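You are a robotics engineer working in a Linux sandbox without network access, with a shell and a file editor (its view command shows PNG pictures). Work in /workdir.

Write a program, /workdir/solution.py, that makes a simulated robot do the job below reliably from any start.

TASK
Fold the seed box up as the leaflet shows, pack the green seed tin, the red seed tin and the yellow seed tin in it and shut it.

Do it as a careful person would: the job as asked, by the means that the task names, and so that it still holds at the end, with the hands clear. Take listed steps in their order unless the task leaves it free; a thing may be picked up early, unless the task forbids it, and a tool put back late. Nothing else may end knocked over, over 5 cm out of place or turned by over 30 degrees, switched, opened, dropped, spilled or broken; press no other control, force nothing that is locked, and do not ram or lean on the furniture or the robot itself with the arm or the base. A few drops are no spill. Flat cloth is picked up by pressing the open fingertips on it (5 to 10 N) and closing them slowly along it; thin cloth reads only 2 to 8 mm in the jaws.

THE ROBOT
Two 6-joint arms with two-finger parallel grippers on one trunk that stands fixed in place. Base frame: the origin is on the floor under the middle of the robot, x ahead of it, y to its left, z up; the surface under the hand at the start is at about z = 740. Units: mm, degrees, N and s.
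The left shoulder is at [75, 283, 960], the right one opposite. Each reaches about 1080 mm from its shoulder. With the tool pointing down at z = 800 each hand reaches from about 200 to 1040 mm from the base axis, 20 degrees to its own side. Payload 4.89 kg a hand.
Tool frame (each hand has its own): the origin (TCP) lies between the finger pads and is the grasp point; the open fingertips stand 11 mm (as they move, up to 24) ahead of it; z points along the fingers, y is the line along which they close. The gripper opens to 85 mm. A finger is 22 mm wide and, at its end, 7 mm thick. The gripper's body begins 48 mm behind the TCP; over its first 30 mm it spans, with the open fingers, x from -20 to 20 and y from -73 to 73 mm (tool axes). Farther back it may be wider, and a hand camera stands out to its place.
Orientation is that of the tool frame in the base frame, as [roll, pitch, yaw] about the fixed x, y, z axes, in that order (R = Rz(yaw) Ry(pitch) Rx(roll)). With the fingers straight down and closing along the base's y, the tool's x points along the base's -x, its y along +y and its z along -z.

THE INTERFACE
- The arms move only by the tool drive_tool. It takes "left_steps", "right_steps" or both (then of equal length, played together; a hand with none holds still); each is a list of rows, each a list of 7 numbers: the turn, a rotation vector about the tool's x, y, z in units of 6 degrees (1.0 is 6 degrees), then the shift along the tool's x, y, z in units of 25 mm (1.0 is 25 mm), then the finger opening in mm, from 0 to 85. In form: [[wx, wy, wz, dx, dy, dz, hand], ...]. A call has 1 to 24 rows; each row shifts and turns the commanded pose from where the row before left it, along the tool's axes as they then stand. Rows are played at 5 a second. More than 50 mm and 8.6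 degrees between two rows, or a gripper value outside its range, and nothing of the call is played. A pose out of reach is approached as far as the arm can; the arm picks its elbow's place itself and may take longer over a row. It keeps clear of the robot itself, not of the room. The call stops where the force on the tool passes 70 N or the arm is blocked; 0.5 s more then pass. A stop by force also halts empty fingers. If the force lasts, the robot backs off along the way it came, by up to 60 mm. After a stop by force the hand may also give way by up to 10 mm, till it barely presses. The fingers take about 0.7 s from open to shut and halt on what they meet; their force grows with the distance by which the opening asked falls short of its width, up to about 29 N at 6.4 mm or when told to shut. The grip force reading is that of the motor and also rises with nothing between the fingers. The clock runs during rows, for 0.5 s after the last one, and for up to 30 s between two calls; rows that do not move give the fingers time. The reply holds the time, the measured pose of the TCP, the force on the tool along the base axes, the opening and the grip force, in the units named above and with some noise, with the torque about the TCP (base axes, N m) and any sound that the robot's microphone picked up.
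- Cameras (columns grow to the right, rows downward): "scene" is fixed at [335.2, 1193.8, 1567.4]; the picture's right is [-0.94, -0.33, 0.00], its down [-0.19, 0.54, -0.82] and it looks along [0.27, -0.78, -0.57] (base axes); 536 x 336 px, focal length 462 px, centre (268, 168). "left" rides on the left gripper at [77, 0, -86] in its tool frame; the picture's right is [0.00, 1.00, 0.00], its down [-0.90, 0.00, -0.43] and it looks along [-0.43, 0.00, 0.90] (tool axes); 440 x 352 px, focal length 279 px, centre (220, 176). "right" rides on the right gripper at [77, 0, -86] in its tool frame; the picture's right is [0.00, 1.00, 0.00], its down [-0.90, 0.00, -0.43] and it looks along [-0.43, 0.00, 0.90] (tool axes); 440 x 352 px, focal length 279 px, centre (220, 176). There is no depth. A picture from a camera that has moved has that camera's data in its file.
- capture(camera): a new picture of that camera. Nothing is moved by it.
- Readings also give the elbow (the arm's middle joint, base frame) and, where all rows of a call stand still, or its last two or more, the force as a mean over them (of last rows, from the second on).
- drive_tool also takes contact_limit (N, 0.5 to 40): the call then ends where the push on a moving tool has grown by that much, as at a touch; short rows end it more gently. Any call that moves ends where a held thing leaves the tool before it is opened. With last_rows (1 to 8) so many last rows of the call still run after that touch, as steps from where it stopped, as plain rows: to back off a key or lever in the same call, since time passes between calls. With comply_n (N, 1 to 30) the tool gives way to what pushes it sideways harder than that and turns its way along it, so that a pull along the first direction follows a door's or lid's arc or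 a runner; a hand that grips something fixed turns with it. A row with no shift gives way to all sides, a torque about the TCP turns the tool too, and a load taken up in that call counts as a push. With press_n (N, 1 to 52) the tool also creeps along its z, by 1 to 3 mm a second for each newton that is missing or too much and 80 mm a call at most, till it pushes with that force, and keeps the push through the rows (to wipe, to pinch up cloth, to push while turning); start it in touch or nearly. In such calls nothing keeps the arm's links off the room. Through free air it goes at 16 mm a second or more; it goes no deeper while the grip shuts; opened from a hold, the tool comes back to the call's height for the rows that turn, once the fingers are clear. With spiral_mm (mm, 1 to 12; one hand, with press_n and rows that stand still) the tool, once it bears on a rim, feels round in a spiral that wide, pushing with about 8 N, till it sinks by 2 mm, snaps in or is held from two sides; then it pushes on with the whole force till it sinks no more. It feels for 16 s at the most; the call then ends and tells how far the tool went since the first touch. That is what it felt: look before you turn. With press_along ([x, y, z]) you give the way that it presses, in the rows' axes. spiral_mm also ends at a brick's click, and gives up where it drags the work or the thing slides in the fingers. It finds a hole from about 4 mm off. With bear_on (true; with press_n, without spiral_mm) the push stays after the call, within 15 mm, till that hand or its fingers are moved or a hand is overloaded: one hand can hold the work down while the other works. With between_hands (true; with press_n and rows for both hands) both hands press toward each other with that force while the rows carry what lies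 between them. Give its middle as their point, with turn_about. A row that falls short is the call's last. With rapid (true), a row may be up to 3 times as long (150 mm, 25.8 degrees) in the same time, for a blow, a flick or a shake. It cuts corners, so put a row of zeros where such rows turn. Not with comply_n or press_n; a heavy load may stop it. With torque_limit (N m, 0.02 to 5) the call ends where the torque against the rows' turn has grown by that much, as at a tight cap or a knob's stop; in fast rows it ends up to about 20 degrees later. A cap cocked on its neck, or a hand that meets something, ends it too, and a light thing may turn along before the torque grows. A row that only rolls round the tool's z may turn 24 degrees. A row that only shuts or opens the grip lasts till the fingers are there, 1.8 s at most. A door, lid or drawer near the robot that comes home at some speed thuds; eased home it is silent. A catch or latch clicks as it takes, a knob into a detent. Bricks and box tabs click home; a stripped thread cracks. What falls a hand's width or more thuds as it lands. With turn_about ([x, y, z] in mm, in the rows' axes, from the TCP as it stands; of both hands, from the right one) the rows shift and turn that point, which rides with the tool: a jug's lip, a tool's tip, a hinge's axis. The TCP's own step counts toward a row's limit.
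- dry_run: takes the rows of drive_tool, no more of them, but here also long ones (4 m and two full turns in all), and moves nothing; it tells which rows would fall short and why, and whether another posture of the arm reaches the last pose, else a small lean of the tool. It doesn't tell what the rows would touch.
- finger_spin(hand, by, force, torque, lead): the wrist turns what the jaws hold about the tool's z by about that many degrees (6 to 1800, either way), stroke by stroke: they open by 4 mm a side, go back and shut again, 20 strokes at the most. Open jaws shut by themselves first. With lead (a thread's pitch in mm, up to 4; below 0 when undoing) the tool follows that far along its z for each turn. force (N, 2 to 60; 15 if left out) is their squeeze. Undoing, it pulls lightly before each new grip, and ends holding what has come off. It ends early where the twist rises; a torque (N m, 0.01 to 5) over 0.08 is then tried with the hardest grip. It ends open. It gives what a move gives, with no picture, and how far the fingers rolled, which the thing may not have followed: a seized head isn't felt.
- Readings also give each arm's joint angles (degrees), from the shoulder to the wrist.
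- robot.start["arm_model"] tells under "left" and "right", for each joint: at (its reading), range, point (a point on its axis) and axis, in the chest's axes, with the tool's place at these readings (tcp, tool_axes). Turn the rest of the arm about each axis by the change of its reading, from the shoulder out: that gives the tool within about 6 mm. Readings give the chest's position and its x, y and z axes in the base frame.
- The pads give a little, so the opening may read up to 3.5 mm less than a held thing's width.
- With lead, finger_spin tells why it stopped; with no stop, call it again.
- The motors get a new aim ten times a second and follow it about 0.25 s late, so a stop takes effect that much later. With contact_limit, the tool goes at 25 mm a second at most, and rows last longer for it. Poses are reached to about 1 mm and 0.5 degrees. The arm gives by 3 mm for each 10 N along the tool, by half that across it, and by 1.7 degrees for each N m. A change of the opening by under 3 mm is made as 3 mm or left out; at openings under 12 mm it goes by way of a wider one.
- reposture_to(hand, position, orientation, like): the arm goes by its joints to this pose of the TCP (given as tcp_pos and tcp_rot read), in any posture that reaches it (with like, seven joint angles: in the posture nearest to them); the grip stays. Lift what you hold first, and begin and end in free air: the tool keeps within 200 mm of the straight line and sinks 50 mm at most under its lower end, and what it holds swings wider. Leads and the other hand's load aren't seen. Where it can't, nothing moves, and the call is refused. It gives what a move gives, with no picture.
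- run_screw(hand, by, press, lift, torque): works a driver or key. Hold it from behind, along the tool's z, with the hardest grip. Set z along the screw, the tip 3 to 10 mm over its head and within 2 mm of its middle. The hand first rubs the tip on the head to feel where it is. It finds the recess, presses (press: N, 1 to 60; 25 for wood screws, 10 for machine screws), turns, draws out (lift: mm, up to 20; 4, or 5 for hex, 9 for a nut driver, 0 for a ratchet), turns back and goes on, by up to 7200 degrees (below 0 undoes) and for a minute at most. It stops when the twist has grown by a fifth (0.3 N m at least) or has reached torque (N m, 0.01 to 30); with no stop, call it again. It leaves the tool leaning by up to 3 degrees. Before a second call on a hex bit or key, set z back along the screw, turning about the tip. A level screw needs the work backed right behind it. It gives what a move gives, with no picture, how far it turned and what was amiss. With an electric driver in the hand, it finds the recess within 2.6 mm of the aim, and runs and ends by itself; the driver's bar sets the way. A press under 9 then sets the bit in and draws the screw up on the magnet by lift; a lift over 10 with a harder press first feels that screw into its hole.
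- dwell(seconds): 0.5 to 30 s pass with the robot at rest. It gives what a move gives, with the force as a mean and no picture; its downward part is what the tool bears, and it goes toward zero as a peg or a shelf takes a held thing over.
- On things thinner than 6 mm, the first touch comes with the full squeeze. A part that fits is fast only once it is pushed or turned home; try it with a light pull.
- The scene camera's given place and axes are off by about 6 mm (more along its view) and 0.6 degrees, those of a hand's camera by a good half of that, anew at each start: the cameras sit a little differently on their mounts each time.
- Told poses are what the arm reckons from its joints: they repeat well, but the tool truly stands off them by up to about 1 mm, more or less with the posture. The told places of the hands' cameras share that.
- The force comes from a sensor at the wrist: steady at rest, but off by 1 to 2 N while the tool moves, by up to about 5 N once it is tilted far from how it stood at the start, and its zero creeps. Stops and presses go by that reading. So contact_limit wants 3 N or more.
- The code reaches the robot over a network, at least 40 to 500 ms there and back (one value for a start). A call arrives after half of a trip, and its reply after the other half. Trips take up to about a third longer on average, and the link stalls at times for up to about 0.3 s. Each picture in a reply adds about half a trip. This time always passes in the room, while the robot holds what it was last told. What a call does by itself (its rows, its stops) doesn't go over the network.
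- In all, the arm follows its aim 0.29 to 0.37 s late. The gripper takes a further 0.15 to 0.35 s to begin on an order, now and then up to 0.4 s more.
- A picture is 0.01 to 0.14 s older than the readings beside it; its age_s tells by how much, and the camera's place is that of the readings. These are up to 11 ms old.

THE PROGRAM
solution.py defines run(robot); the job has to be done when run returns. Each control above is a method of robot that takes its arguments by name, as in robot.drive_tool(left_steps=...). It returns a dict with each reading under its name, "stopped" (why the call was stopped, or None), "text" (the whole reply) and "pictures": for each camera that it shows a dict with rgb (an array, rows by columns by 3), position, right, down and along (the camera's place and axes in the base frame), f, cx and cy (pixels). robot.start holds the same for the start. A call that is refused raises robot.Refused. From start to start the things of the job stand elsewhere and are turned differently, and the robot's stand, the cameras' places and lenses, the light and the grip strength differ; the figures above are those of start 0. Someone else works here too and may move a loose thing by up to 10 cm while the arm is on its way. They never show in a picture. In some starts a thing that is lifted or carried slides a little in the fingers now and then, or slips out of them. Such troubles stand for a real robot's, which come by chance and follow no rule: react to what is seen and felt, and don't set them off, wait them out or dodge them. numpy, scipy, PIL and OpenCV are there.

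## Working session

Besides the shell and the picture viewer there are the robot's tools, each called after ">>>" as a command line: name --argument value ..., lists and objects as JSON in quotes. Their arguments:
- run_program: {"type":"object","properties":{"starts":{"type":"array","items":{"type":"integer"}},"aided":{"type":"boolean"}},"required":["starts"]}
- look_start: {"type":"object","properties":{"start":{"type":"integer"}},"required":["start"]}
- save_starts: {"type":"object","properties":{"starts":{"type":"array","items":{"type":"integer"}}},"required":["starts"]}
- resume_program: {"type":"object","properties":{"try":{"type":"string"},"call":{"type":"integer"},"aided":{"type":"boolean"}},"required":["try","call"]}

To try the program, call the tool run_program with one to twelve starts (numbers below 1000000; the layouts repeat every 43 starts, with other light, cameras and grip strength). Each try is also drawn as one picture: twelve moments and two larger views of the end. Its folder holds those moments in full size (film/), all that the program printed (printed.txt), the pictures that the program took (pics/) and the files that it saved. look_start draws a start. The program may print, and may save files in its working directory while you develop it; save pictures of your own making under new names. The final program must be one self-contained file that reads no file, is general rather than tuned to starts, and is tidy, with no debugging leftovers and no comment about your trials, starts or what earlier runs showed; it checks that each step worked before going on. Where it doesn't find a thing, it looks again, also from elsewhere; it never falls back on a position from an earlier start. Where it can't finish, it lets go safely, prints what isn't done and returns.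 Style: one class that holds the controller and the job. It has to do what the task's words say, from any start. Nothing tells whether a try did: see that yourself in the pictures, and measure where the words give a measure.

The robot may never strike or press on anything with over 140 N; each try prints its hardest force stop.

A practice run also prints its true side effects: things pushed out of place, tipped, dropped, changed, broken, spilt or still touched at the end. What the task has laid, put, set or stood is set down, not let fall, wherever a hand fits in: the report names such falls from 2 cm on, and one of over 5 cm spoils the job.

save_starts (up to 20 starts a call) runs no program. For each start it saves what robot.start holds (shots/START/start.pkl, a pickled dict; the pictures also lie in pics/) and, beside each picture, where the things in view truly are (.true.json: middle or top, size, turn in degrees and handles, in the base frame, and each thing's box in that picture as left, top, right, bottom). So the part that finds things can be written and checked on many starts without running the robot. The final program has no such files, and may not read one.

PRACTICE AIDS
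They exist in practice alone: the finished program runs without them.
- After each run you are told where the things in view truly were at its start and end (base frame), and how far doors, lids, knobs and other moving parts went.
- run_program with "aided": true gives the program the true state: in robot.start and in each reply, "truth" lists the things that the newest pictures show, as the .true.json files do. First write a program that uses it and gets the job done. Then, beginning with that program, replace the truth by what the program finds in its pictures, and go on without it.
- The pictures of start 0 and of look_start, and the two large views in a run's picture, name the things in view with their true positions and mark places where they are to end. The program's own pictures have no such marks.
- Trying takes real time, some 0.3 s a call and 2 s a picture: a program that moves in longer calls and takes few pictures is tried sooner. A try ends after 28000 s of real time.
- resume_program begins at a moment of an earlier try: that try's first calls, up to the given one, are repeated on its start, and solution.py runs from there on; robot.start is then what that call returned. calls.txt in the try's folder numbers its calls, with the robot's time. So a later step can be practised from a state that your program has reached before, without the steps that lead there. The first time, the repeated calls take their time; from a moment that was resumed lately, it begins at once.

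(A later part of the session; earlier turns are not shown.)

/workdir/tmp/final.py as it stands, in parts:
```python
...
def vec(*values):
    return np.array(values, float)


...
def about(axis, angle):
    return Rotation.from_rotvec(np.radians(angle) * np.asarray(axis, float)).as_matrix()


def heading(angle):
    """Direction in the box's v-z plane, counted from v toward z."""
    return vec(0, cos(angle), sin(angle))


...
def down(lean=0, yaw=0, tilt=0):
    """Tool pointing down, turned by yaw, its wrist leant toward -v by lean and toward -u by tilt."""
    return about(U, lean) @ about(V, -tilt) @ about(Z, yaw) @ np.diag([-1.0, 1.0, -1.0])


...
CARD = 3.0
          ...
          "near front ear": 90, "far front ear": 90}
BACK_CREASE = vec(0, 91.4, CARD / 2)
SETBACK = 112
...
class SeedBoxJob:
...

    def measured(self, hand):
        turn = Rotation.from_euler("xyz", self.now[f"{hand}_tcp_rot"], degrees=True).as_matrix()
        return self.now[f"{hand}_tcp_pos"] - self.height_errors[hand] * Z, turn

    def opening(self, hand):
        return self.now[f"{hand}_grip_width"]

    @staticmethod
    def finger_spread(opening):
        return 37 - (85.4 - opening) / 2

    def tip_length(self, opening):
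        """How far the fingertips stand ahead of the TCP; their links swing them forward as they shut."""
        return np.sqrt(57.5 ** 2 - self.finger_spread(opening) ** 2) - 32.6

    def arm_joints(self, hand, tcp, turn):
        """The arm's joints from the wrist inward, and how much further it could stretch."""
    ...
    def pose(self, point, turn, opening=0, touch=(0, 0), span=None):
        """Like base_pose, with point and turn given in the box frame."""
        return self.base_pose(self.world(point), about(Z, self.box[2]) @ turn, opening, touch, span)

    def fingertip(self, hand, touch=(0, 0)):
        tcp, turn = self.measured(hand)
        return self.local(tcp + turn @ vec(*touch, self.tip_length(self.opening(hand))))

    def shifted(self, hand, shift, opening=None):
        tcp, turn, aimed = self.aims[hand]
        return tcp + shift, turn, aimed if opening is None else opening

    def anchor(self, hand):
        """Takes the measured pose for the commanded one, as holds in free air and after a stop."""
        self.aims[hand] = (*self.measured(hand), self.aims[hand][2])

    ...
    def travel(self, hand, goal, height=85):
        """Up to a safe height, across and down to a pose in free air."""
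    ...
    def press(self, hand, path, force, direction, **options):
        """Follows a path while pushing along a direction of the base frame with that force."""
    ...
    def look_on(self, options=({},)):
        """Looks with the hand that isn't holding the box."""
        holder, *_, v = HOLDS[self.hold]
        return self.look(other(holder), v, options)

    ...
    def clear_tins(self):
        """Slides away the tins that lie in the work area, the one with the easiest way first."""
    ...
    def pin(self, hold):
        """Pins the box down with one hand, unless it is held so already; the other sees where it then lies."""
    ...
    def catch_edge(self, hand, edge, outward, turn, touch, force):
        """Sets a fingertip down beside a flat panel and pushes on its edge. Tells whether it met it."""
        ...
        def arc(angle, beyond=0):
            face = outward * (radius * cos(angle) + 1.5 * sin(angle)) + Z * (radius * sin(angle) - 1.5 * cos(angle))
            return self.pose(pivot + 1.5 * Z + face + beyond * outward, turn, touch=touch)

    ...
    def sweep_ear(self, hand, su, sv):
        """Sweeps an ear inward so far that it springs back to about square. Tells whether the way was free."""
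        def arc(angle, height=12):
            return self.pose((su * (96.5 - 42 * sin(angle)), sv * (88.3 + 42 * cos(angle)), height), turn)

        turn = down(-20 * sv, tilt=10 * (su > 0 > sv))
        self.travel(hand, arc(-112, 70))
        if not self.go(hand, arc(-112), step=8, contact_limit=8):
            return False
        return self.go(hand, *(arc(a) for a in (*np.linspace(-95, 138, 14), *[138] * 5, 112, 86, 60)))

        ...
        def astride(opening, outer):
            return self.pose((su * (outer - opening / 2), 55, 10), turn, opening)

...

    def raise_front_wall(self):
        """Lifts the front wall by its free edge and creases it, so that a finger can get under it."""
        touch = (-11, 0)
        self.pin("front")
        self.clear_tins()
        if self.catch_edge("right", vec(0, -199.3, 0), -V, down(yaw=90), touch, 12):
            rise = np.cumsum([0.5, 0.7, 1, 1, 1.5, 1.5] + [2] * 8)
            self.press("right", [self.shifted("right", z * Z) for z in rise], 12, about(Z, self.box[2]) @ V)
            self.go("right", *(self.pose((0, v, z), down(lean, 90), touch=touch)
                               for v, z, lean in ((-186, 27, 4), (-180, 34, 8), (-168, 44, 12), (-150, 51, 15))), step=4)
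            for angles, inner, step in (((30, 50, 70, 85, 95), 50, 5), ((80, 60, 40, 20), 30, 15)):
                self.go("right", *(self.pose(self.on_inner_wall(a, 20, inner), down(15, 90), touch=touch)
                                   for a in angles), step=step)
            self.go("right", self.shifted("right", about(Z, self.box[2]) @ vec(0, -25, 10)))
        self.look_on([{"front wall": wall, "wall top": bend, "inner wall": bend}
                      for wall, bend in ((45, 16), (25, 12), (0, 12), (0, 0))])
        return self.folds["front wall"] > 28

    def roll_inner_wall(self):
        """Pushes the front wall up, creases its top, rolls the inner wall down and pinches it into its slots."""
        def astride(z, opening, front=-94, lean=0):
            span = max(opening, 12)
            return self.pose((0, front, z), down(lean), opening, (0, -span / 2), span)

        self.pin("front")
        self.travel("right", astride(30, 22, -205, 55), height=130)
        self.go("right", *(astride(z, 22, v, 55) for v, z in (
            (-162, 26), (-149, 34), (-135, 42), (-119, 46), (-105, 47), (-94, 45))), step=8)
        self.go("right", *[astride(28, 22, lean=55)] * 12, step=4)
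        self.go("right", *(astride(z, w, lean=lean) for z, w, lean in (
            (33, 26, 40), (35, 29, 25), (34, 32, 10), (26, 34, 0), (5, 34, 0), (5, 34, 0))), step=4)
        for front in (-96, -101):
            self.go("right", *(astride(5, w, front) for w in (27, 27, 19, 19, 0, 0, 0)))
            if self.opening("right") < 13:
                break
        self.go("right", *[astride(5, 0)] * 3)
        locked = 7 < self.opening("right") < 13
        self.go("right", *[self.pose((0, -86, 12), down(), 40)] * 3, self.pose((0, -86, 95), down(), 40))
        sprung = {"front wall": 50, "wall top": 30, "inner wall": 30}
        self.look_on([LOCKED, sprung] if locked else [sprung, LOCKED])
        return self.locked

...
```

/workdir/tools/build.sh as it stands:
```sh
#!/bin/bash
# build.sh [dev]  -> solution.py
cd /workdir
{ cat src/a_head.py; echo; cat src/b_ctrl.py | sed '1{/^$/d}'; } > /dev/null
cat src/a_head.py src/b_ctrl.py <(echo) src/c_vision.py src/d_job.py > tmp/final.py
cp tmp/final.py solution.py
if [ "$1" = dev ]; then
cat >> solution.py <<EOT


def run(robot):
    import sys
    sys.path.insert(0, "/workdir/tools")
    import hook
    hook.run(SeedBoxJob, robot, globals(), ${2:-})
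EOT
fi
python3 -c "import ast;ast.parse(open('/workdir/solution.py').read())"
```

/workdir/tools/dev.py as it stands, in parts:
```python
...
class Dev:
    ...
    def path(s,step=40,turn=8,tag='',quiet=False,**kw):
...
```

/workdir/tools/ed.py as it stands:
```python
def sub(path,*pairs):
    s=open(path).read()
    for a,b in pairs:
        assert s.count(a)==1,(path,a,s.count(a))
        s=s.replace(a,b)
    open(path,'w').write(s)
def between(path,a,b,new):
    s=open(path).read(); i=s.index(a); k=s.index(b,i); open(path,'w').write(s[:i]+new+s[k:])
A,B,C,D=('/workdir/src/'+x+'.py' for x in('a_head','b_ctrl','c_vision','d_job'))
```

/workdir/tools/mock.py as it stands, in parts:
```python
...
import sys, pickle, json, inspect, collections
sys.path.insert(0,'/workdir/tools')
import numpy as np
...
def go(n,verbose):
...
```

```bash
cd /workdir; for s in 18 12 7 11 17; do echo "=== $s"; awk '/^## .* raise_front/,/^## .* roll_inner/' runs/033_start$s/log.txt | cut -c1-170 | sed 's/|l F([^)]*) //; s/<fold_front//; s/<raise_front_wall//; s/<catch_edge//' | grep -v "tin \|CAP\|travel\|likeli\|fit\|press=6\| catch_edge" | head -22; done
```

```text
=== 18
## 172 raise_front_wall real 663s
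176 348 press press=12 |r6 (0.8,-209,-1.1) w0.0 F(1.0,-12.0,0.8)  BOX(763.1,85.4,-1.2)
177 352 press press=12 |r14 (0.7,-206,21.4) w0.0 F(0.7,-8.7,0.3) FW=6 IW=6 WT=6
178 355 raise_front_wall |r13 (0.2,-159,48.4) w0.0 e(0.1,1.5,0.3) FW=-0 IW=23
179 361 raise_front_wall |r24 (0.3,-63.7,68.1) w0.0 e(0.3,1.8,-0.2) 
180 362 raise_front_wall |r1 (-0.0,-59.6,65.5) w0.0 e(-0.1,1.8,-0.8) 
181 364 raise_front_wall |r9 (0.2,-168,53.3) w0.0 
182 365 raise_front_wall |r1 (-0.3,-193,63.3) w0.0 
   == raise_front_wall() -> False
## 184 raise_front_wall real 736s
188 378 press press=12 |r6 (0.7,-199,0.6) w0.0 e(0.8,8.2,1.6) F(-1.2,-3.7,1.0) IW=31 WT=10
   == raise_front_wall() -> False
## 191 raise_front_wall real 768s
195 392 press press=12 |r6 (0.2,-196,0.3) w0.0 e(0.4,11.4,1.3) F(0.9,-3.6,1.6) IW=35 WT=11
   == raise_front_wall() -> False
## 198 raise_front_wall real 800s
202 405 press press=12 |r6 (0.9,-198,0.2) w0.0 e(0.9,11.3,1.2) F(0.5,-4.4,1.7) IW=32 WT=10
   == raise_front_wall() -> False
206 412 release<let_go |l5 (2.5,36.3,18.3) w0.0 
207 414 let_go |l3 (2.4,36.2,18.2) w9.9 
208 415 let_go |l2 (2.2,65.9,80.9) w9.9 
209 417 let_go |r3 (-41.6,-130,225) w84.7 
=== 12
## 173 raise_front_wall real 631s
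177 365 press press=12 |r6 (0.0,-210,-0.7) w0.0 e(0.1,-1.5,0.3) F(-0.1,-10.9,3.4) 
178 368 press press=12 |r14 (0.0,-206,20.6) w0.0 F(0.2,-8.7,1.4) FW=6 IW=6 WT=6 BOX(662.1,194.5,-0.4)
179 372 raise_front_wall |r13 (-0.1,-159,47.8) w0.0 FW=-0 IW=24 WT=4
180 377 raise_front_wall |r24 (-0.8,-64.4,68.1) w0.0 
181 378 raise_front_wall |r1 (-0.8,-60.0,66.4) w0.0 
182 381 raise_front_wall |r9 (0.5,-168,53.4) w0.0 
183 382 raise_front_wall |r1 (-0.4,-193,62.6) w0.0 
   == raise_front_wall() -> False
## 185 raise_front_wall real 706s
189 396 press press=12 |r6 (0.9,-202,-0.2) w0.0 e(0.9,5.8,0.8) F(0.3,-4.1,2.8) IW=30 WT=7
   == raise_front_wall() -> False
## 192 raise_front_wall real 738s
196 410 press press=12 |r6 (0.7,-198,0.1) w0.0 e(0.8,9.1,1.1) F(0.5,-3.9,3.1) IW=35 WT=9
   == raise_front_wall() -> False
## 199 raise_front_wall real 772s
203 425 press press=12 |r6 (0.7,-197,-0.4) w0.0 e(0.8,10.8,0.6) F(1.5,-4.6,2.0) IW=36 WT=9
   == raise_front_wall() -> False
207 432 release<let_go |l5 (2.8,34.9,20.8) w0.0 e(0.8,-0.9,1.8) 
208 434 let_go |l3 (2.8,34.7,20.6) w10.1 
209 435 let_go |l2 (2.0,64.2,84.4) w10.1 
210 437 let_go |r3 (-39.9,-129,225) w85.0 
=== 7
## 133 raise_front_wall real 552s
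137 319 press press=12 |r6 (0.3,-210,-1.1) w0.0 F(-1.3,-11.0,0.7) 
138 323 press press=12 |r14 (0.2,-206,21.4) w0.0 F(0.6,-8.7,0.3) FW=6 IW=6 WT=6 BOX(658.3,196.3,1.0)
139 326 raise_front_wall |r13 (0.1,-160,48.3) w0.0 FW=-0 IW=24 WT=4
140 332 raise_front_wall |r24 (-0.4,-64.3,67.9) w0.0 
141 333 raise_front_wall |r1 (-0.7,-60.5,66.2) w0.0 
142 336 raise_front_wall |r9 (-0.6,-168,53.3) w0.0 
143 337 raise_front_wall |r1 (-0.5,-193,62.5) w0.0 
   == raise_front_wall() -> False
## 145 raise_front_wall real 626s
149 351 press press=12 |r6 (0.5,-204,1.8) w0.0 e(0.4,4.1,2.8) F(-1.0,-11.5,5.6) IW=28
150 355 press press=12 |r14 (0.7,-190,21.9) w0.0 e(0.4,10.7,0.7) FW=4 IW=40 WT=12
151 359 raise_front_wall |r14 (-0.2,-162,48.9) w0.0 F(-0.5,-4.0,0.6) FW=11 IW=58 WT=19
152 364 raise_front_wall |r24 (-0.8,-65.9,69.5) w0.0 FW=90 IW=53 LFE=90 LS=85 RFE=90 RS=85 WT=17
153 366 raise_front_wall |r1 (-0.7,-62.1,66.9) w0.0 IW=55 WT=19
154 368 raise_front_wall |r9 (-0.1,-169,53.4) w0.0 FW=46 IW=29 LFE=82 RFE=82 WT=8
155 369 raise_front_wall |r1 (-0.2,-194,63.6) w0.0 
   == raise_front_wall() -> True
## 157 roll_inner_wall real 704s
=== 11
## 137 raise_front_wall real 568s
141 295 press press=12 |r6 (0.9,-209,-0.6) w0.0 F(-0.6,-11.1,0.8) 
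142 298 press press=12 |r14 (0.7,-206,21.8) w0.0 F(-0.3,-9.1,0.9) FW=6 IW=6 WT=6
143 302 raise_front_wall |r13 (-0.2,-160,48.6) w0.0 FW=-0 IW=16 BOX(708.9,140.8,0.7)
144 307 raise_front_wall |r24 (-0.6,-65.0,68.9) w0.0 
145 309 raise_front_wall |r1 (-0.2,-61.4,67.3) w0.0 
146 312 raise_front_wall |r9 (0.1,-168,53.7) w0.0 
147 313 raise_front_wall |r1 (-0.2,-194,63.3) w0.0 
   == raise_front_wall() -> False
## 149 raise_front_wall real 634s
153 326 press press=12 |r6 (0.3,-206,0.0) w0.0 e(0.3,3.3,1.0) F(-2.3,-12.3,3.3) 
154 330 press press=12 |r14 (0.3,-194,21.4) w0.0 e(0.3,8.2,0.2) F(1.1,-3.6,-0.3) FW=3 IW=28 WT=15
155 333 raise_front_wall |r13 (0.1,-161,49.3) w0.0 F(0.1,-5.6,1.3) FW=14 IW=44 WT=27
156 338 raise_front_wall |r24 (0.1,-64.9,69.4) w0.0 FW=91 IW=41 LFE=91 LS=86 RFE=91 RS=85
157 339 raise_front_wall |r1 (-0.0,-60.9,67.5) w0.0 F(-0.7,-3.5,2.7) IW=42 WT=30
158 342 raise_front_wall |r9 (0.6,-168,53.4) w0.0 FW=46 IW=21 LFE=83 RFE=82 WT=12
159 343 raise_front_wall |r1 (-0.3,-193,63.3) w0.0 
   == raise_front_wall() -> True
## 161 roll_inner_wall real 712s
=== 17
## 146 raise_front_wall real 640s
150 343 press press=12 |r6 (0.2,-209,-1.2) w0.0 F(1.1,-11.2,2.9) 
151 346 press press=12 |r14 (0.5,-206,20.7) w0.0 F(0.6,-10.5,1.6) FW=6 IW=6 WT=6
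152 350 raise_front_wall |r13 (0.5,-162,48.2) w0.0 F(1.7,-4.3,1.7) FW=10 IW=51 WT=23 BOX(566.7,260.7,-0.7)
153 356 raise_front_wall |r24 (-0.2,-64.5,69.5) w0.0 F(1.8,-0.9,3.8) FW=88 IW=49 LFE=89 LS=86 RFE=89 RS=85
154 357 raise_front_wall |r1 (-0.2,-61.9,67.5) w0.0 F(0.9,-1.3,3.3) FW=90 RFE=91
155 359 raise_front_wall |r9 (0.1,-168,52.5) w0.0 FW=45 IW=26 LFE=83 RFE=82 WT=10
156 360 raise_front_wall |r1 (-0.4,-193,62.9) w0.0 
   == raise_front_wall() -> True
## 158 roll_inner_wall real 722s
```

```bash
cd /workdir; for s in 7 11 17 5; do echo "=== $s"; awk '/^## .* roll_inner/,/^## .* fold_lid/' runs/033_start$s/log.txt | cut -c1-190 | sed 's/|l F([^)]*) //; s/<fold_front//; s/>> .stopped in row.*\]/STOP/' | grep -v "tin \|CAP\|travel\|likeli" | head -17; done
```

```text
=== 7
## 157 roll_inner_wall real 704s
159 382 roll_inner_wall |r18 (0.7,-89.0,56.7) w22.9 e(0.8,-1.3,2.7) F(-0.3,-5.1,2.8) FW=91 IW=36 LFE=91 RFE=91 WT=13
160 386 roll_inner_wall |r16 (0.7,-86.7,45.8) w24.8 e(0.7,0.8,8.3) F(-1.3,-0.4,17.2) IW=56 WT=40
161 391 roll_inner_wall |r20 (1.8,-76.9,19.5) w43.9 e(1.6,0.3,13.2) F(-4.3,-7.4,24.0) IW=103 WT=47
162 393 roll_inner_wall |r7 (1.4,-90.3,11.7) w9.2 e(1.1,-0.4,6.7) F(-5.1,-7.6,14.0) IW=119 LS=88 RS=88 WT=61
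163 394 roll_inner_wall |r3 (1.4,-90.3,11.7) w9.2 e(1.2,-2.1,6.7) F(-3.5,-10.8,13.3) 
164 397 roll_inner_wall |r6 (0.4,-85.8,95.8) w40.0 FW=52 IW=65 LFE=86 RFE=86 WT=32
      fit (656,196,1.1) m159 s0.98 err(-2.2,-0.7,0.0) FW=51 WT=40 IW=57 NS=92 NFE=85 NBE=98 FS=88 FFE=81 FBE=97
   == roll_inner_wall() -> False
## 166 roll_inner_wall real 759s
168 407 roll_inner_wall |r18 (-0.4,-88.6,54.7) w22.3 FW=84 LFE=89 RFE=89
169 411 roll_inner_wall |r16 (-0.2,-87.6,40.9) w23.6 e(-0.2,0.0,3.7) F(1.0,0.4,8.6) IW=83 WT=47
170 416 roll_inner_wall |r20 (-1.1,-76.5,5.1) w34.4 FW=87 IW=102 WT=46
171 418 roll_inner_wall |r7 (-0.6,-87.6,3.0) w9.2 e(-0.6,2.4,-2.0) F(-0.5,8.2,0.1) FW=91 IW=122 WT=57
172 420 roll_inner_wall |r3 (-0.6,-87.6,3.0) w9.2 e(-0.5,0.4,-2.0) 
173 422 roll_inner_wall |r6 (-0.2,-85.3,95.1) w40.0 FW=52 IW=70 LFE=86 RFE=86 WT=32
      fit (656,195,1.1) m149 s0.99 err(-2.0,-1.4,-0.1) FW=51 WT=39 IW=62 NS=92 NFE=85 NBE=98 FS=89 FFE=81 FBE=96
=== 11
## 161 roll_inner_wall real 712s
163 354 roll_inner_wall |r18 (1.0,-89.6,54.1) w22.0 e(1.1,-1.8,0.2) F(-0.1,-4.0,0.0) FW=91 IW=25 LFE=91 RFE=91 WT=20
164 358 roll_inner_wall |r16 (1.0,-86.8,42.6) w23.1 e(1.0,0.8,5.4) F(1.4,0.9,8.7) FW=86 IW=35 RFE=89 RS=87 WT=74
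165 363 roll_inner_wall |r20 (-0.2,-75.7,5.5) w34.3 FW=90 IW=52 LS=90 RS=90 WT=97
166 365 roll_inner_wall |r7 (-0.4,-88.2,4.2) w9.2 e(-0.3,1.8,-0.8) F(-1.0,4.4,-1.5) IW=109 WT=71
167 366 roll_inner_wall |r3 (-0.4,-88.2,4.2) w9.2 F(-4.1,-1.5,-0.5) 
168 368 roll_inner_wall |r6 (0.5,-85.5,95.0) w40.0 IW=104 WT=75
      fit (707,140,0.8) m110 s0.97 err(-1.6,-1.4,0.0) NBE=98 FBE=98
   == roll_inner_wall() -> True
## 170 seat_tabs real 768s
172 373 land<seat_tabs conta=6 |r2 (0.3,-88.1,60.8) w0.0 
173 375 press<bear_down press=28 |r6 (-0.4,-88.7,52.8) w0.0 e(-0.4,-1.2,-6.2) F(0.8,2.5,27.9) >> None ['heard: click, click'] IW=94 WT=86
174 377 release<seat_tabs |r5 (0.6,-87.8,67.1) w0.0 e(0.3,-0.4,-1.8) 
   == seat_tabs() -> True
## 174 fold_lid_flaps real 784s
=== 17
## 158 roll_inner_wall real 722s
160 373 roll_inner_wall |r18 (0.0,-89.1,55.7) w22.8 e(0.1,-1.3,1.8) F(1.2,-6.2,3.8) FW=91 IW=32 LFE=91 RFE=91 WT=17
161 377 roll_inner_wall |r16 (0.2,-87.7,42.1) w24.4 e(0.3,-0.0,4.9) F(1.4,-1.3,11.5) FW=88 IW=44 WT=68
162 382 roll_inner_wall |r20 (-0.1,-77.6,5.9) w34.0 F(1.7,-0.6,4.4) FW=90 IW=53 LS=90 RS=90 WT=97
163 385 roll_inner_wall |r7 (-0.4,-90.0,5.1) w9.2 IW=109 WT=71
164 386 roll_inner_wall |r3 (-0.4,-90.0,5.1) w9.2 e(-0.4,-1.8,0.1) F(-0.1,-6.0,3.1) 
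165 388 roll_inner_wall |r6 (-0.1,-85.7,94.9) w40.4 IW=104 WT=75
      fit (566,261,-1.0) m113 s0.98 err(-1.0,0.3,-0.3) NBE=98 FBE=100
   == roll_inner_wall() -> True
## 167 seat_tabs real 785s
169 394 land<seat_tabs conta=6 |r2 (0.1,-87.6,61.6) w0.0 
170 396 press<bear_down press=28 |r6 (-1.2,-88.4,52.3) w0.0 e(-1.1,-0.8,-6.7) F(2.6,3.7,25.7) >> None ['heard: click, click'] IW=93 WT=86
171 398 release<seat_tabs |r5 (0.6,-87.3,68.2) w0.0 
   == seat_tabs() -> True
## 171 fold_lid_flaps real 802s
=== 5
## 173 roll_inner_wall real 844s
175 448 roll_inner_wall |r18 (0.8,-89.3,55.5) w22.4 e(0.7,-1.7,1.4) F(1.2,-4.4,3.6) FW=91 IW=33 LFE=90 RFE=91 WT=15
176 452 roll_inner_wall |r16 (0.8,-87.0,44.5) w24.8 e(0.7,0.6,7.1) F(0.4,-0.3,15.3) FW=87 IW=50 WT=53
177 457 roll_inner_wall |r20 (1.2,-77.2,7.9) w33.2 e(1.1,-0.3,2.9) F(0.2,-3.1,6.5) FW=90 IW=53 LS=90 RS=90 WT=97
178 461 roll_inner_wall |r7 (0.7,-89.4,7.1) w9.2 e(0.6,0.6,2.1) F(-1.1,-0.8,5.2) IW=109 WT=71
179 463 roll_inner_wall |r3 (0.6,-89.3,7.1) w9.2 e(0.7,-1.3,2.1) F(1.3,-5.4,4.3) 
180 465 roll_inner_wall |r6 (0.7,-86.3,95.3) w40.4 IW=104 WT=74
      fit (757,90.1,0.4) m110 s0.97 err(-1.7,-0.7,-0.3) NBE=98 FBE=99
   == roll_inner_wall() -> True
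## 182 seat_tabs real 908s
184 473 land<seat_tabs conta=6 |r2 (-0.0,-87.8,61.3) w0.0 
185 475 press<bear_down press=28 |r6 (-1.0,-88.0,52.3) w0.0 e(-0.9,-0.5,-6.7) F(0.5,3.1,26.4) >> None ['heard: click, click'] IW=93 WT=86
186 477 release<seat_tabs |r5 (0.4,-87.9,67.5) w0.0 e(-0.0,-0.6,-1.6) 
   == seat_tabs() -> True
## 186 fold_lid_flaps real 928s
```

```bash
cd /workdir; for s in 18 17; do echo "=== $s"; awk '/^## .* fold_front_ear_near/,/^## .* fold_front /' runs/033_start$s/log.txt | cut -c1-170 | sed 's/|l F([^)]*) //; s/<fold_front//; s/>> .stopped in row.*\]/STOP/' | grep -v "tin \|CAP\|travel\|conta=6\|press=" | head -32; done
```

```text
=== 18
## 148 fold_front_ear_near real 548s
      fit (763,83.7,-1.3) m91 s0.78 err(-0.0,-0.6,-0.1) NS=95 NFE=-42 NBE=98 FS=86 FFE=-41 FBE=99
156 303 sweep_ear_ear conta=8 |r8 (-135,-72.2,14.7) w0.0 e(0.0,0.3,2.7) >> "stopped in row 8 (right hand): the forc ['stopped in row 8 (rig
      fit (762,84.2,-1.0) m95 s0.80 err(-1.0,-0.3,0.2) NS=95 NFE=-44 NBE=98 FS=85 FFE=-41 FBE=102
   == fold_front_ear('near',) -> False
## 158 fold_front_ear_near real 582s
160 311 sweep_ear_ear conta=8 |r8 (-134,-72.3,13.8) w0.0 e(1.0,0.3,1.8) >> "stopped in row 8 (right hand): the forc ['stopped in row 8 (rig
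      fit (762,84.1,-0.9) m96 s0.81 err(-1.4,-0.6,0.3) NS=95 NFE=-44 NBE=98 FS=85 FFE=-41 FBE=101
   == fold_front_ear('near',) -> False
## 162 fold_front_ear_near real 599s
164 319 sweep_ear_ear conta=8 |r8 (-135,-73.8,13.5) w0.0 F(-1.3,-1.7,5.1) LFE=-39
165 324 sweep_ear_ear |r22 (-59.8,-109,12.2) w0.0 LFE=81 LS=89
      fit (762,84.1,-1.0) m118 s0.92 err(-1.0,-0.6,0.2) NS=95 NFE=85 NBE=98 FS=85 FFE=-41 FBE=101
   == fold_front_ear('near',) -> True
## 167 fold_front_ear_far real 629s
169 332 sweep_ear_ear conta=8 |r8 (136,-73.2,15.5) w0.0 e(0.7,-0.6,3.5) F(1.0,0.5,6.7) RFE=-39 RS=82
170 337 sweep_ear_ear |r22 (59.8,-109,11.5) w0.0 RFE=80 RS=89
      fit (762,84.8,-1.0) m109 s0.87 err(-1.2,-0.1,0.2) NS=95 NFE=85 NBE=98 FS=89 FFE=80 FBE=102
   == fold_front_ear('far',) -> True
## 172 fold_front real 663s
=== 17
## 126 fold_front_ear_near real 536s
      fit (567,259,-0.9) m111 s0.87 err(0.1,0.4,-0.2) NS=84 NFE=-36 NBE=98 FS=87 FFE=-42 FBE=99
      fit (565,259,-0.2) m98 s0.75 err(-1.9,0.1,0.4) NS=93 NFE=-40 NBE=98 FS=85 FFE=-42 FBE=101
134 300 sweep_ear_ear conta=8 |r8 (-137,-73.0,13.2) w0.0 LFE=-37 LS=83
135 306 sweep_ear_ear |r22 (-60.1,-109,11.9) w0.0 LFE=81 LS=89
      fit (567,260,-0.8) m105 s0.85 err(0.0,0.6,-0.2) NS=86 NFE=85 NBE=98 FS=87 FFE=-42 FBE=100
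   == fold_front_ear('near',) -> True
## 137 fold_front_ear_far real 583s
139 315 sweep_ear_ear conta=8 |r8 (137,-72.8,15.2) w0.0 e(1.4,-0.2,3.2) >> "stopped in row 8 (right hand): the forc ['stopped in row 8 (rig
      fit (566,260,-0.8) m156 s0.95 err(-0.7,0.3,-0.1) NS=86 NFE=85 NBE=98 FS=82 FFE=-41 FBE=101
   == fold_front_ear('far',) -> False
## 141 fold_front_ear_far real 604s
143 325 sweep_ear_ear conta=8 |r8 (136,-72.9,15.6) w0.0 e(0.9,-0.3,3.6) F(2.0,0.5,6.4) 
144 330 sweep_ear_ear |r22 (60.2,-109,12.1) w0.0 RFE=79 RS=90 BOX(566.6,259.5,-0.7)
      fit (566,260,-0.8) m147 s0.94 err(-0.6,0.7,-0.1) NS=87 NFE=85 NBE=98 FS=90 FFE=84 FBE=102
   == fold_front_ear('far',) -> True
## 146 fold_front real 640s
```

```bash
cd /workdir; cat > tmp/p2.py <<'EOF'
import sys; sys.path.insert(0,'/workdir/tools')
from ed import *
sub(A,("BACK_CREASE = vec(0, 91.4, CARD / 2)","FRONT_CREASE = vec(0, -91.6, CARD / 2)\nBACK_CREASE = vec(0, 91.4, CARD / 2)"))
sub(D,("def arc(angle, height=12):","def arc(angle, height=20):"),
("np.linspace(-95, 138, 14), *[138] * 5, 112, 86, 60","np.linspace(-95, 144, 14), *[144] * 5, 116, 88, 60"),
("""astride(30, 22, -205, 55), height=130)""","""astride(20, 18, -215, 55), height=130)"""),
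("""astride(z, 22, v, 55) for v, z in (
            (-162, 26), (-149, 34), (-135, 42), (-119, 46), (-105, 47), (-94, 45))), step=8)
        self.go("right", *[astride(28, 22, lean=55)] * 12, step=4)""","""astride(z, 18, v, 55) for v, z in (
            (-165, 22), (-149, 34), (-135, 42), (-119, 46), (-105, 47), (-94, 45))), step=8)
        self.go("right", *[astride(19, 18, lean=55)] * 10, step=4)"""),
("(33, 26, 40), (35, 29, 25)","(29, 23, 40), (34, 28, 25)"),
("(26, 34, 0), (5, 34, 0), (5, 34, 0)","(26, 34, 0), (5, 34, 0), (5, 34, 0)"))
between(D,"    @staticmethod\n    def on_inner_wall","    def roll_inner_wall(",'''    def raise_front_wall(self):
        """Lifts the front wall by the friction on its free edge, wedges a finger under it and creases it."""
        def wedge(point, lean=30):
            return self.pose(point, down(lean, 90), touch=touch)

        def under(angle, radius=88):
            return wedge(FRONT_CREASE + radius * heading(180 - angle))

        touch = (-11, 0)
        self.pin("front")
        self.clear_tins()
        if self.catch_edge("right", vec(0, -199.3, 0), -V, down(yaw=90), touch, 12):
            rise = np.cumsum([0.5, 0.7, 1, 1, 1.5, 1.5] + [2] * 8)
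            load = self.press("right", [self.shifted("right", z * Z) for z in rise], 12, about(Z, self.box[2]) @ V)
            corner = self.fingertip("right", touch) + 0.3 * load * V
            self.go("right", *(wedge(corner + lean ** 2 / 110 * V, lean) for lean in np.linspace(5, 30, 6)))
        else:
            self.travel("right", under(6, 125))
        self.go("right", *(under(a) for a in (12, 30, 50, 70, 85, 97, 97)), step=5)
        self.go("right", *(under(a) for a in (75, 50, 25)), under(22, 125), step=15)
        self.look_on([{"front wall": wall, "wall top": 2, "inner wall": inner}
                      for wall, inner in ((45, 2), (45, 25), (22, 2), (0, 25), (0, 0))])
        return self.folds["front wall"] > 33

''')
EOF
python3 tmp/p2.py && tools/build.sh dev 'stop="fold_front"' && python3 tools/mock.py 1 18 2>&1 | tail -3
```

```text
The box is folded, packed and shut.
18 front 648 station [760.  85.   0.] calls 238 pics 49 t 606 
    lift_lid<fold_back_wall {'gap': 13, 'ml': 137, 'mr': 97, 'low': 136, 'jl': 114, 'jr': 21}
```

>>> resume_program --try "033_start18" --call 148 --aided true

```text
start 18: the program ran to its end; ended at 468 s after 69 calls; force stops 0; side effects: seedbox is still touched; picture: runs/034_start18/film.png
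truly, at the start (base frame, mm): seed box middle [808.0, 199.0, 741.0], turned -15.0 degrees; seed tin middle [876.0, -235.0, 749.0], turned 15.0 degrees; seed box inside top [809.0, 201.0, 743.0], turned -15.0 degrees; seed tin middle [754.0, -146.0, 749.0], turned -41.0 degrees; seed tin middle [1017.0, -206.0, 749.0], turned -9.0 degrees; seed box left front ear middle [660.0, 117.0, 741.0], turned to -0.0 degrees (shut 90.0, open 0.0); seed box left side middle [690.0, 230.0, 741.0], turned to 0.0 degrees (shut 90.0, open 0.0); seed box left back ear middle [720.0, 343.0, 741.0], turned to 0.0 degrees (shut 90.0, open 0.0); seed box front wall middle [778.0, 86.0, 741.0], turned to -0.0 degrees (shut 90.0, open 0.0); seed box wall top middle [771.0, 58.0, 741.0], turned to -0.0 degrees (shut 90.0, open 0.0); seed box inner wall middle [764.0, 30.0, 741.0], turned to -0.0 degrees (shut 90.0, open 0.0)
truly, at the end (base frame, mm): seed box middle [764.0, 87.0, 741.0], turned -1.0 degrees; seed tin middle [876.0, -235.0, 749.0], turned 15.0 degrees; seed box inside top [764.0, 89.0, 743.0], turned -1.0 degrees; seed tin middle [1017.0, -206.0, 749.0], turned -9.0 degrees; seed box wall top middle [763.0, -1.0, 793.0], turned to 87.2 degrees (shut 90.0, open 0.0); seed box inner wall middle [763.0, 3.0, 768.0], turned to 92.0 degrees (shut 90.0, open 0.0); seed box front wall middle [763.0, -4.0, 767.0], turned to 89.4 degrees (shut 90.0, open 0.0); seed box back wall middle [766.0, 205.0, 742.0], turned to 0.3 degrees (shut 90.0, open 0.0); seed box left back ear middle [697.0, 171.0, 767.0], turned to 101.8 degrees (shut 90.0, open 0.0); seed box right back ear middle [834.0, 169.0, 767.0], turned to 101.8 degrees (shut 90.0, open 0.0); seed box left front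 ear middle [696.0, 0.0, 767.0], turned to 89.6 degrees (shut 90.0, open 0.0); seed box right front ear middle [830.0, -2.0, 767.0], turned to 89.6 degrees (shut 90.0, open 0.0); seed box left side middle [668.0, 89.0, 767.0], turned to 90.1 degrees (shut 90.0, open 0.0); seed box right side middle [861.0, 86.0, 767.0], turned to 90.1 degrees (shut 90.0, open 0.0); seed box lid middle [767.0, 317.0, 742.0], turned to -0.3 degrees (shut 90.0, open 0.0); seed box left lid wing middle [655.0, 321.0, 742.0], turned to 0.1 degrees (shut 90.0, open 0.0)
truly, parts that move: seed box left front ear turns from 90 (shut) to 0 (open) degrees: -0 at the start, -76.1 to 102.5 on the way, 89.6 at the end; seed box left side turns from 90 (shut) to 0 (open) degrees: 0 at the start, -0.2 to 160.2 on the way, 90.1 at the end; seed box left back ear turns from 90 (shut) to 0 (open) degrees: 0 at the start, -75.4 to 172 on the way, 101.8 at the end; seed box front wall turns from 90 (shut) to 0 (open) degrees: -0 at the start, -0.1 to 91 on the way, 89.4 at the end; seed box wall top turns from 90 (shut) to 0 (open) degrees: -0 at the start, -1.4 to 97.6 on the way, 87.2 at the end; seed box inner wall turns from 90 (shut) to 0 (open) degrees: -0 at the start, -0 to 109.1 on the way, 92 at the end; seed box right front ear turns from 90 (shut) to 0 (open) degrees: -0 at the start, -76.8 to 99.1 on the way, 89.6 at the end; seed box right side turns from 90 (shut) to 0 (open) degrees: 0 at the start, 0 to 160.4 on the way, 90.1 at the end
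resumed /workdir/runs/033_start18/s148_fold_front_ear_near.pkl
fold_ears ok: call 182, 378s, real 227s
193 retry raise_front_wall()
fold_front ok: call 217, 468s, real 454s
BW=0 FW=89 IW=92 LBE=102 LFE=90 LS=90 L=-0 RBE=102 RFE=90 RS=90 WT=87
```

```bash
cd /workdir; cat > tools/lg.sh <<'EOF'
#!/bin/bash
# lg.sh run from to [extra-filter]
awk "/^## .* $2/,/^## .* $3/" /workdir/runs/$1/log.txt | sed 's/|[lr] F([^)]*) //; s/>> .stopped in row \([0-9]*\)[^:]*: \(.\{14\}\).*\]/STOP\1 \2/; s/<fold_front//; s/<fold_ears//; s/ real [0-9]*s//' | grep -v "CAP\|travel<\|tin .*whole${4:+\\|$4}" | cut -c1-170
EOF
chmod +x tools/lg.sh; tools/lg.sh 034_start18 fold_front_ear_near ZZZ 'conta=6\|press=6'
```

```text
## 166 fold_front_ear_near
167 342 release<travel |r6 (1.2,-23.6,17.6) w0.0 
171 351 press<bear_down press=35 |l6 (-0.7,41.4,1.9) w0.0 e(-0.7,1.7,-4.3) F(0.5,-4.9,35.7) 
      fit (761,83.4,-0.7) m98 s0.84 err(-2.1,-0.8,0.5) NS=95 NFE=-42 NBE=98 FS=85 FFE=-41 FBE=105
174 357 sweep_ear_ear conta=8 |r7 (-135,-72.5,20.0) w0.0 
175 363 sweep_ear_ear |r22 (-60.1,-109,20.2) w0.0 LFE=84
      fit (761,83.7,-0.7) m101 s0.93 err(-1.8,-0.7,0.6) NS=95 NFE=85 NBE=98 FS=86 FFE=-40 FBE=106
   == fold_front_ear('near',) -> True
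## 177 fold_front_ear_far
179 370 sweep_ear_ear conta=8 |r7 (135,-72.8,20.4) w0.0 
180 376 sweep_ear_ear |r22 (60.7,-109,20.4) w0.0 RFE=82
      fit (761,84.3,-0.7) m87 s0.84 err(-2.2,-0.4,0.5) NS=95 NFE=85 NBE=98 FS=86 FFE=85 FBE=106
   == fold_front_ear('far',) -> True
## 182 fold_front
## 182 raise_front_wall
184 384 catch_edge<raise_front_wall |r2 (-0.3,-218,-0.8) w0.0 
186 387 press<catch_edge press=12 |r6 (0.3,-209,-1.1) w0.0 F(-0.6,-10.9,0.7)  BOX(763.5,85.2,-1.1)
187 391 press<raise_front_wall press=12 |r14 (0.6,-205,21.6) w0.0 F(0.7,-10.2,1.0) FW=6 IW=6 WT=7
188 393 raise_front_wall |r6 (1.7,-199,18.9) w0.0 e(1.0,-6.3,3.1) F(-2.1,-16.9,5.7) FW=-0 IW=14 WT=14 BOX(763.8,86.6,-0.8)
189 398 raise_front_wall |r24 (-0.3,-121,80.9) w0.0 e(-0.3,1.7,0.3) WT=-1 BOX(764.1,88.5,-0.8)
190 400 raise_front_wall |r8 (-0.7,-89.5,83.3) w0.0 
191 404 raise_front_wall |r12 (-0.2,-216,43.0) w0.0 
      likeliest 3 [0, 2, 25]
      fit (762,87.9,-0.6) m97 s0.93 err(-1.9,-0.4,0.1) FW=7 WT=-18 IW=21 NS=95 NFE=85 NBE=98 FS=87 FFE=85 FBE=106
   == raise_front_wall() -> False
## 193 raise_front_wall
195 413 catch_edge<raise_front_wall |r2 (-0.2,-219,-0.9) w0.0 
197 417 press<catch_edge press=12 |r6 (0.5,-208,0.0) w0.0 F(-1.7,-12.9,1.7) 
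198 420 press<raise_front_wall press=12 |r14 (0.7,-198,22.3) w0.0 e(0.7,5.9,1.1) F(-1.4,-6.2,0.5) IW=31 WT=8
199 422 raise_front_wall |r6 (1.0,-186,17.3) w0.0 FW=8 IW=26 WT=6
200 428 raise_front_wall |r24 (0.1,-118,82.8) w0.0 FW=66 LFE=87 RFE=86 WT=8
201 430 raise_front_wall |r7 (-0.6,-90.2,84.0) w0.0 FW=85 LFE=89 RFE=89
202 433 raise_front_wall |r12 (-0.1,-216,43.0) w0.0 FW=40 IW=16 LFE=84 RFE=82 WT=1
      fit (762,88.2,-0.6) m84 s0.81 err(-2.1,0.2,0.0) FW=45 WT=-27 IW=38 NS=95 NFE=85 NBE=98 FS=85 FFE=84 FBE=106
   == raise_front_wall() -> True
## 204 roll_inner_wall
206 445 roll_inner_wall |r20 (0.0,-91.8,55.3) w18.0 e(-0.0,-3.0,2.9) F(-3.7,-7.8,7.5) FW=91 IW=24 LFE=102 RFE=99 RS=85 WT=11
207 449 roll_inner_wall |r16 (0.3,-88.1,40.1) w21.8 e(0.4,0.3,12.9) F(-2.7,2.4,28.3) FW=88 IW=26 LFE=90 LS=90 RFE=90 RS=90 WT=97
208 454 roll_inner_wall |r21 (0.4,-77.6,8.1) w33.3 e(0.3,-0.5,3.1) F(0.7,-0.2,4.6) FW=90 IW=53
209 456 roll_inner_wall |r7 (-0.3,-89.7,7.4) w9.2 e(-0.4,0.4,2.4) F(-0.5,1.4,4.0) IW=109 WT=71 BOX(764.2,87.4,-0.8)
210 457 roll_inner_wall |r3 (-0.3,-89.7,7.3) w9.2 e(-0.3,-1.5,2.3) 
211 459 roll_inner_wall |r6 (0.2,-86.3,95.8) w40.1 IW=101 WT=78
      fit (763,86.3,-0.9) m108 s0.96 err(-1.4,-1.0,-0.1) NBE=98 FBE=102
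   == roll_inner_wall() -> True
## 213 seat_tabs
216 466 press<bear_down press=28 |r6 (-1.1,-88.8,52.4) w0.0 e(-1.0,-1.3,-6.6) F(2.2,3.1,26.3) >> None ['heard: click, click'] IW=92 WT=87
217 468 release<seat_tabs |r5 (-0.2,-88.0,67.6) w0.0 
   == seat_tabs() -> True
```

```bash
cd /workdir; cat > tmp/p3.py <<'EOF'
import sys; sys.path.insert(0,'/workdir/tools')
from ed import *
between(D,"    def raise_front_wall","        self.look_on([{\"front wall\": wall",'''    def raise_front_wall(self):
        """Kinks the front end up by the friction on its edge, then wedges a finger under it and creases the wall."""
        def wedge(angle, radius=88):
            return self.pose(FRONT_CREASE + radius * heading(180 - angle), down(20, 90), touch=(-11, 0))

        self.pin("front")
        self.clear_tins()
        inward = about(Z, self.box[2]) @ V
        if self.catch_edge("right", vec(0, -199.3, 0), -V, down(yaw=90), (-11, 0), 15):
            rise = np.cumsum([0.5, 0.7, 1, 1, 1.5, 1.5] + [2] * 6 + [3] * 8 + [0] * 4)
            self.press("right", [self.shifted("right", z * Z + z ** 2 / 130 * inward) for z in rise], 15, inward)
            self.go("right", wedge(15, 130), step=10)
            self.anchor("right")
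        self.go("right", wedge(4, 125), wedge(5, 102), *(wedge(a) for a in (12, 30, 50, 70, 85, 100, 100)), step=6)
        self.go("right", *(wedge(a) for a in (75, 50, 25)), wedge(22, 125), step=15)
''')
sub(D,("((45, 2), (45, 25), (22, 2), (0, 25), (0, 0))","((43, 18), (43, 2), (22, 10), (0, 20), (0, 0))"))
EOF
python3 tmp/p3.py && tools/build.sh dev 'stop="fold_front"' && python3 tools/mock.py 1 18 2>&1 | tail -3; ls runs/034_start18/s*.pkl | head -20; head -3 runs/034_start18/calls.txt; tail -2 runs/034_start18/calls.txt
```

```text
The box is folded, packed and shut.
18 front 648 station [760.  85.   0.] calls 238 pics 49 t 608 
    lift_lid<fold_back_wall {'gap': 13, 'ml': 137, 'mr': 97, 'low': 136, 'jl': 114, 'jr': 21}
runs/034_start18/s148_fold_back_ear_near.pkl
runs/034_start18/s148_fold_ears.pkl
runs/034_start18/s157_fold_back_ear_far.pkl
runs/034_start18/s166_fold_front_ear_near.pkl
runs/034_start18/s177_fold_front_ear_far.pkl
runs/034_start18/s182_fold_front.pkl
runs/034_start18/s182_raise_front_wall.pkl
runs/034_start18/s193_raise_front_wall.pkl
runs/034_start18/s204_roll_inner_wall.pkl
runs/034_start18/s213_seat_tabs.pkl
1 1.5 s drive_tool
2 1.6 s capture
3 1.8 s capture
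216 466.1 s drive_tool
217 467.8 s drive_tool
```

```bash
cd /workdir; tools/build.sh dev
```

```text
(no output)
```

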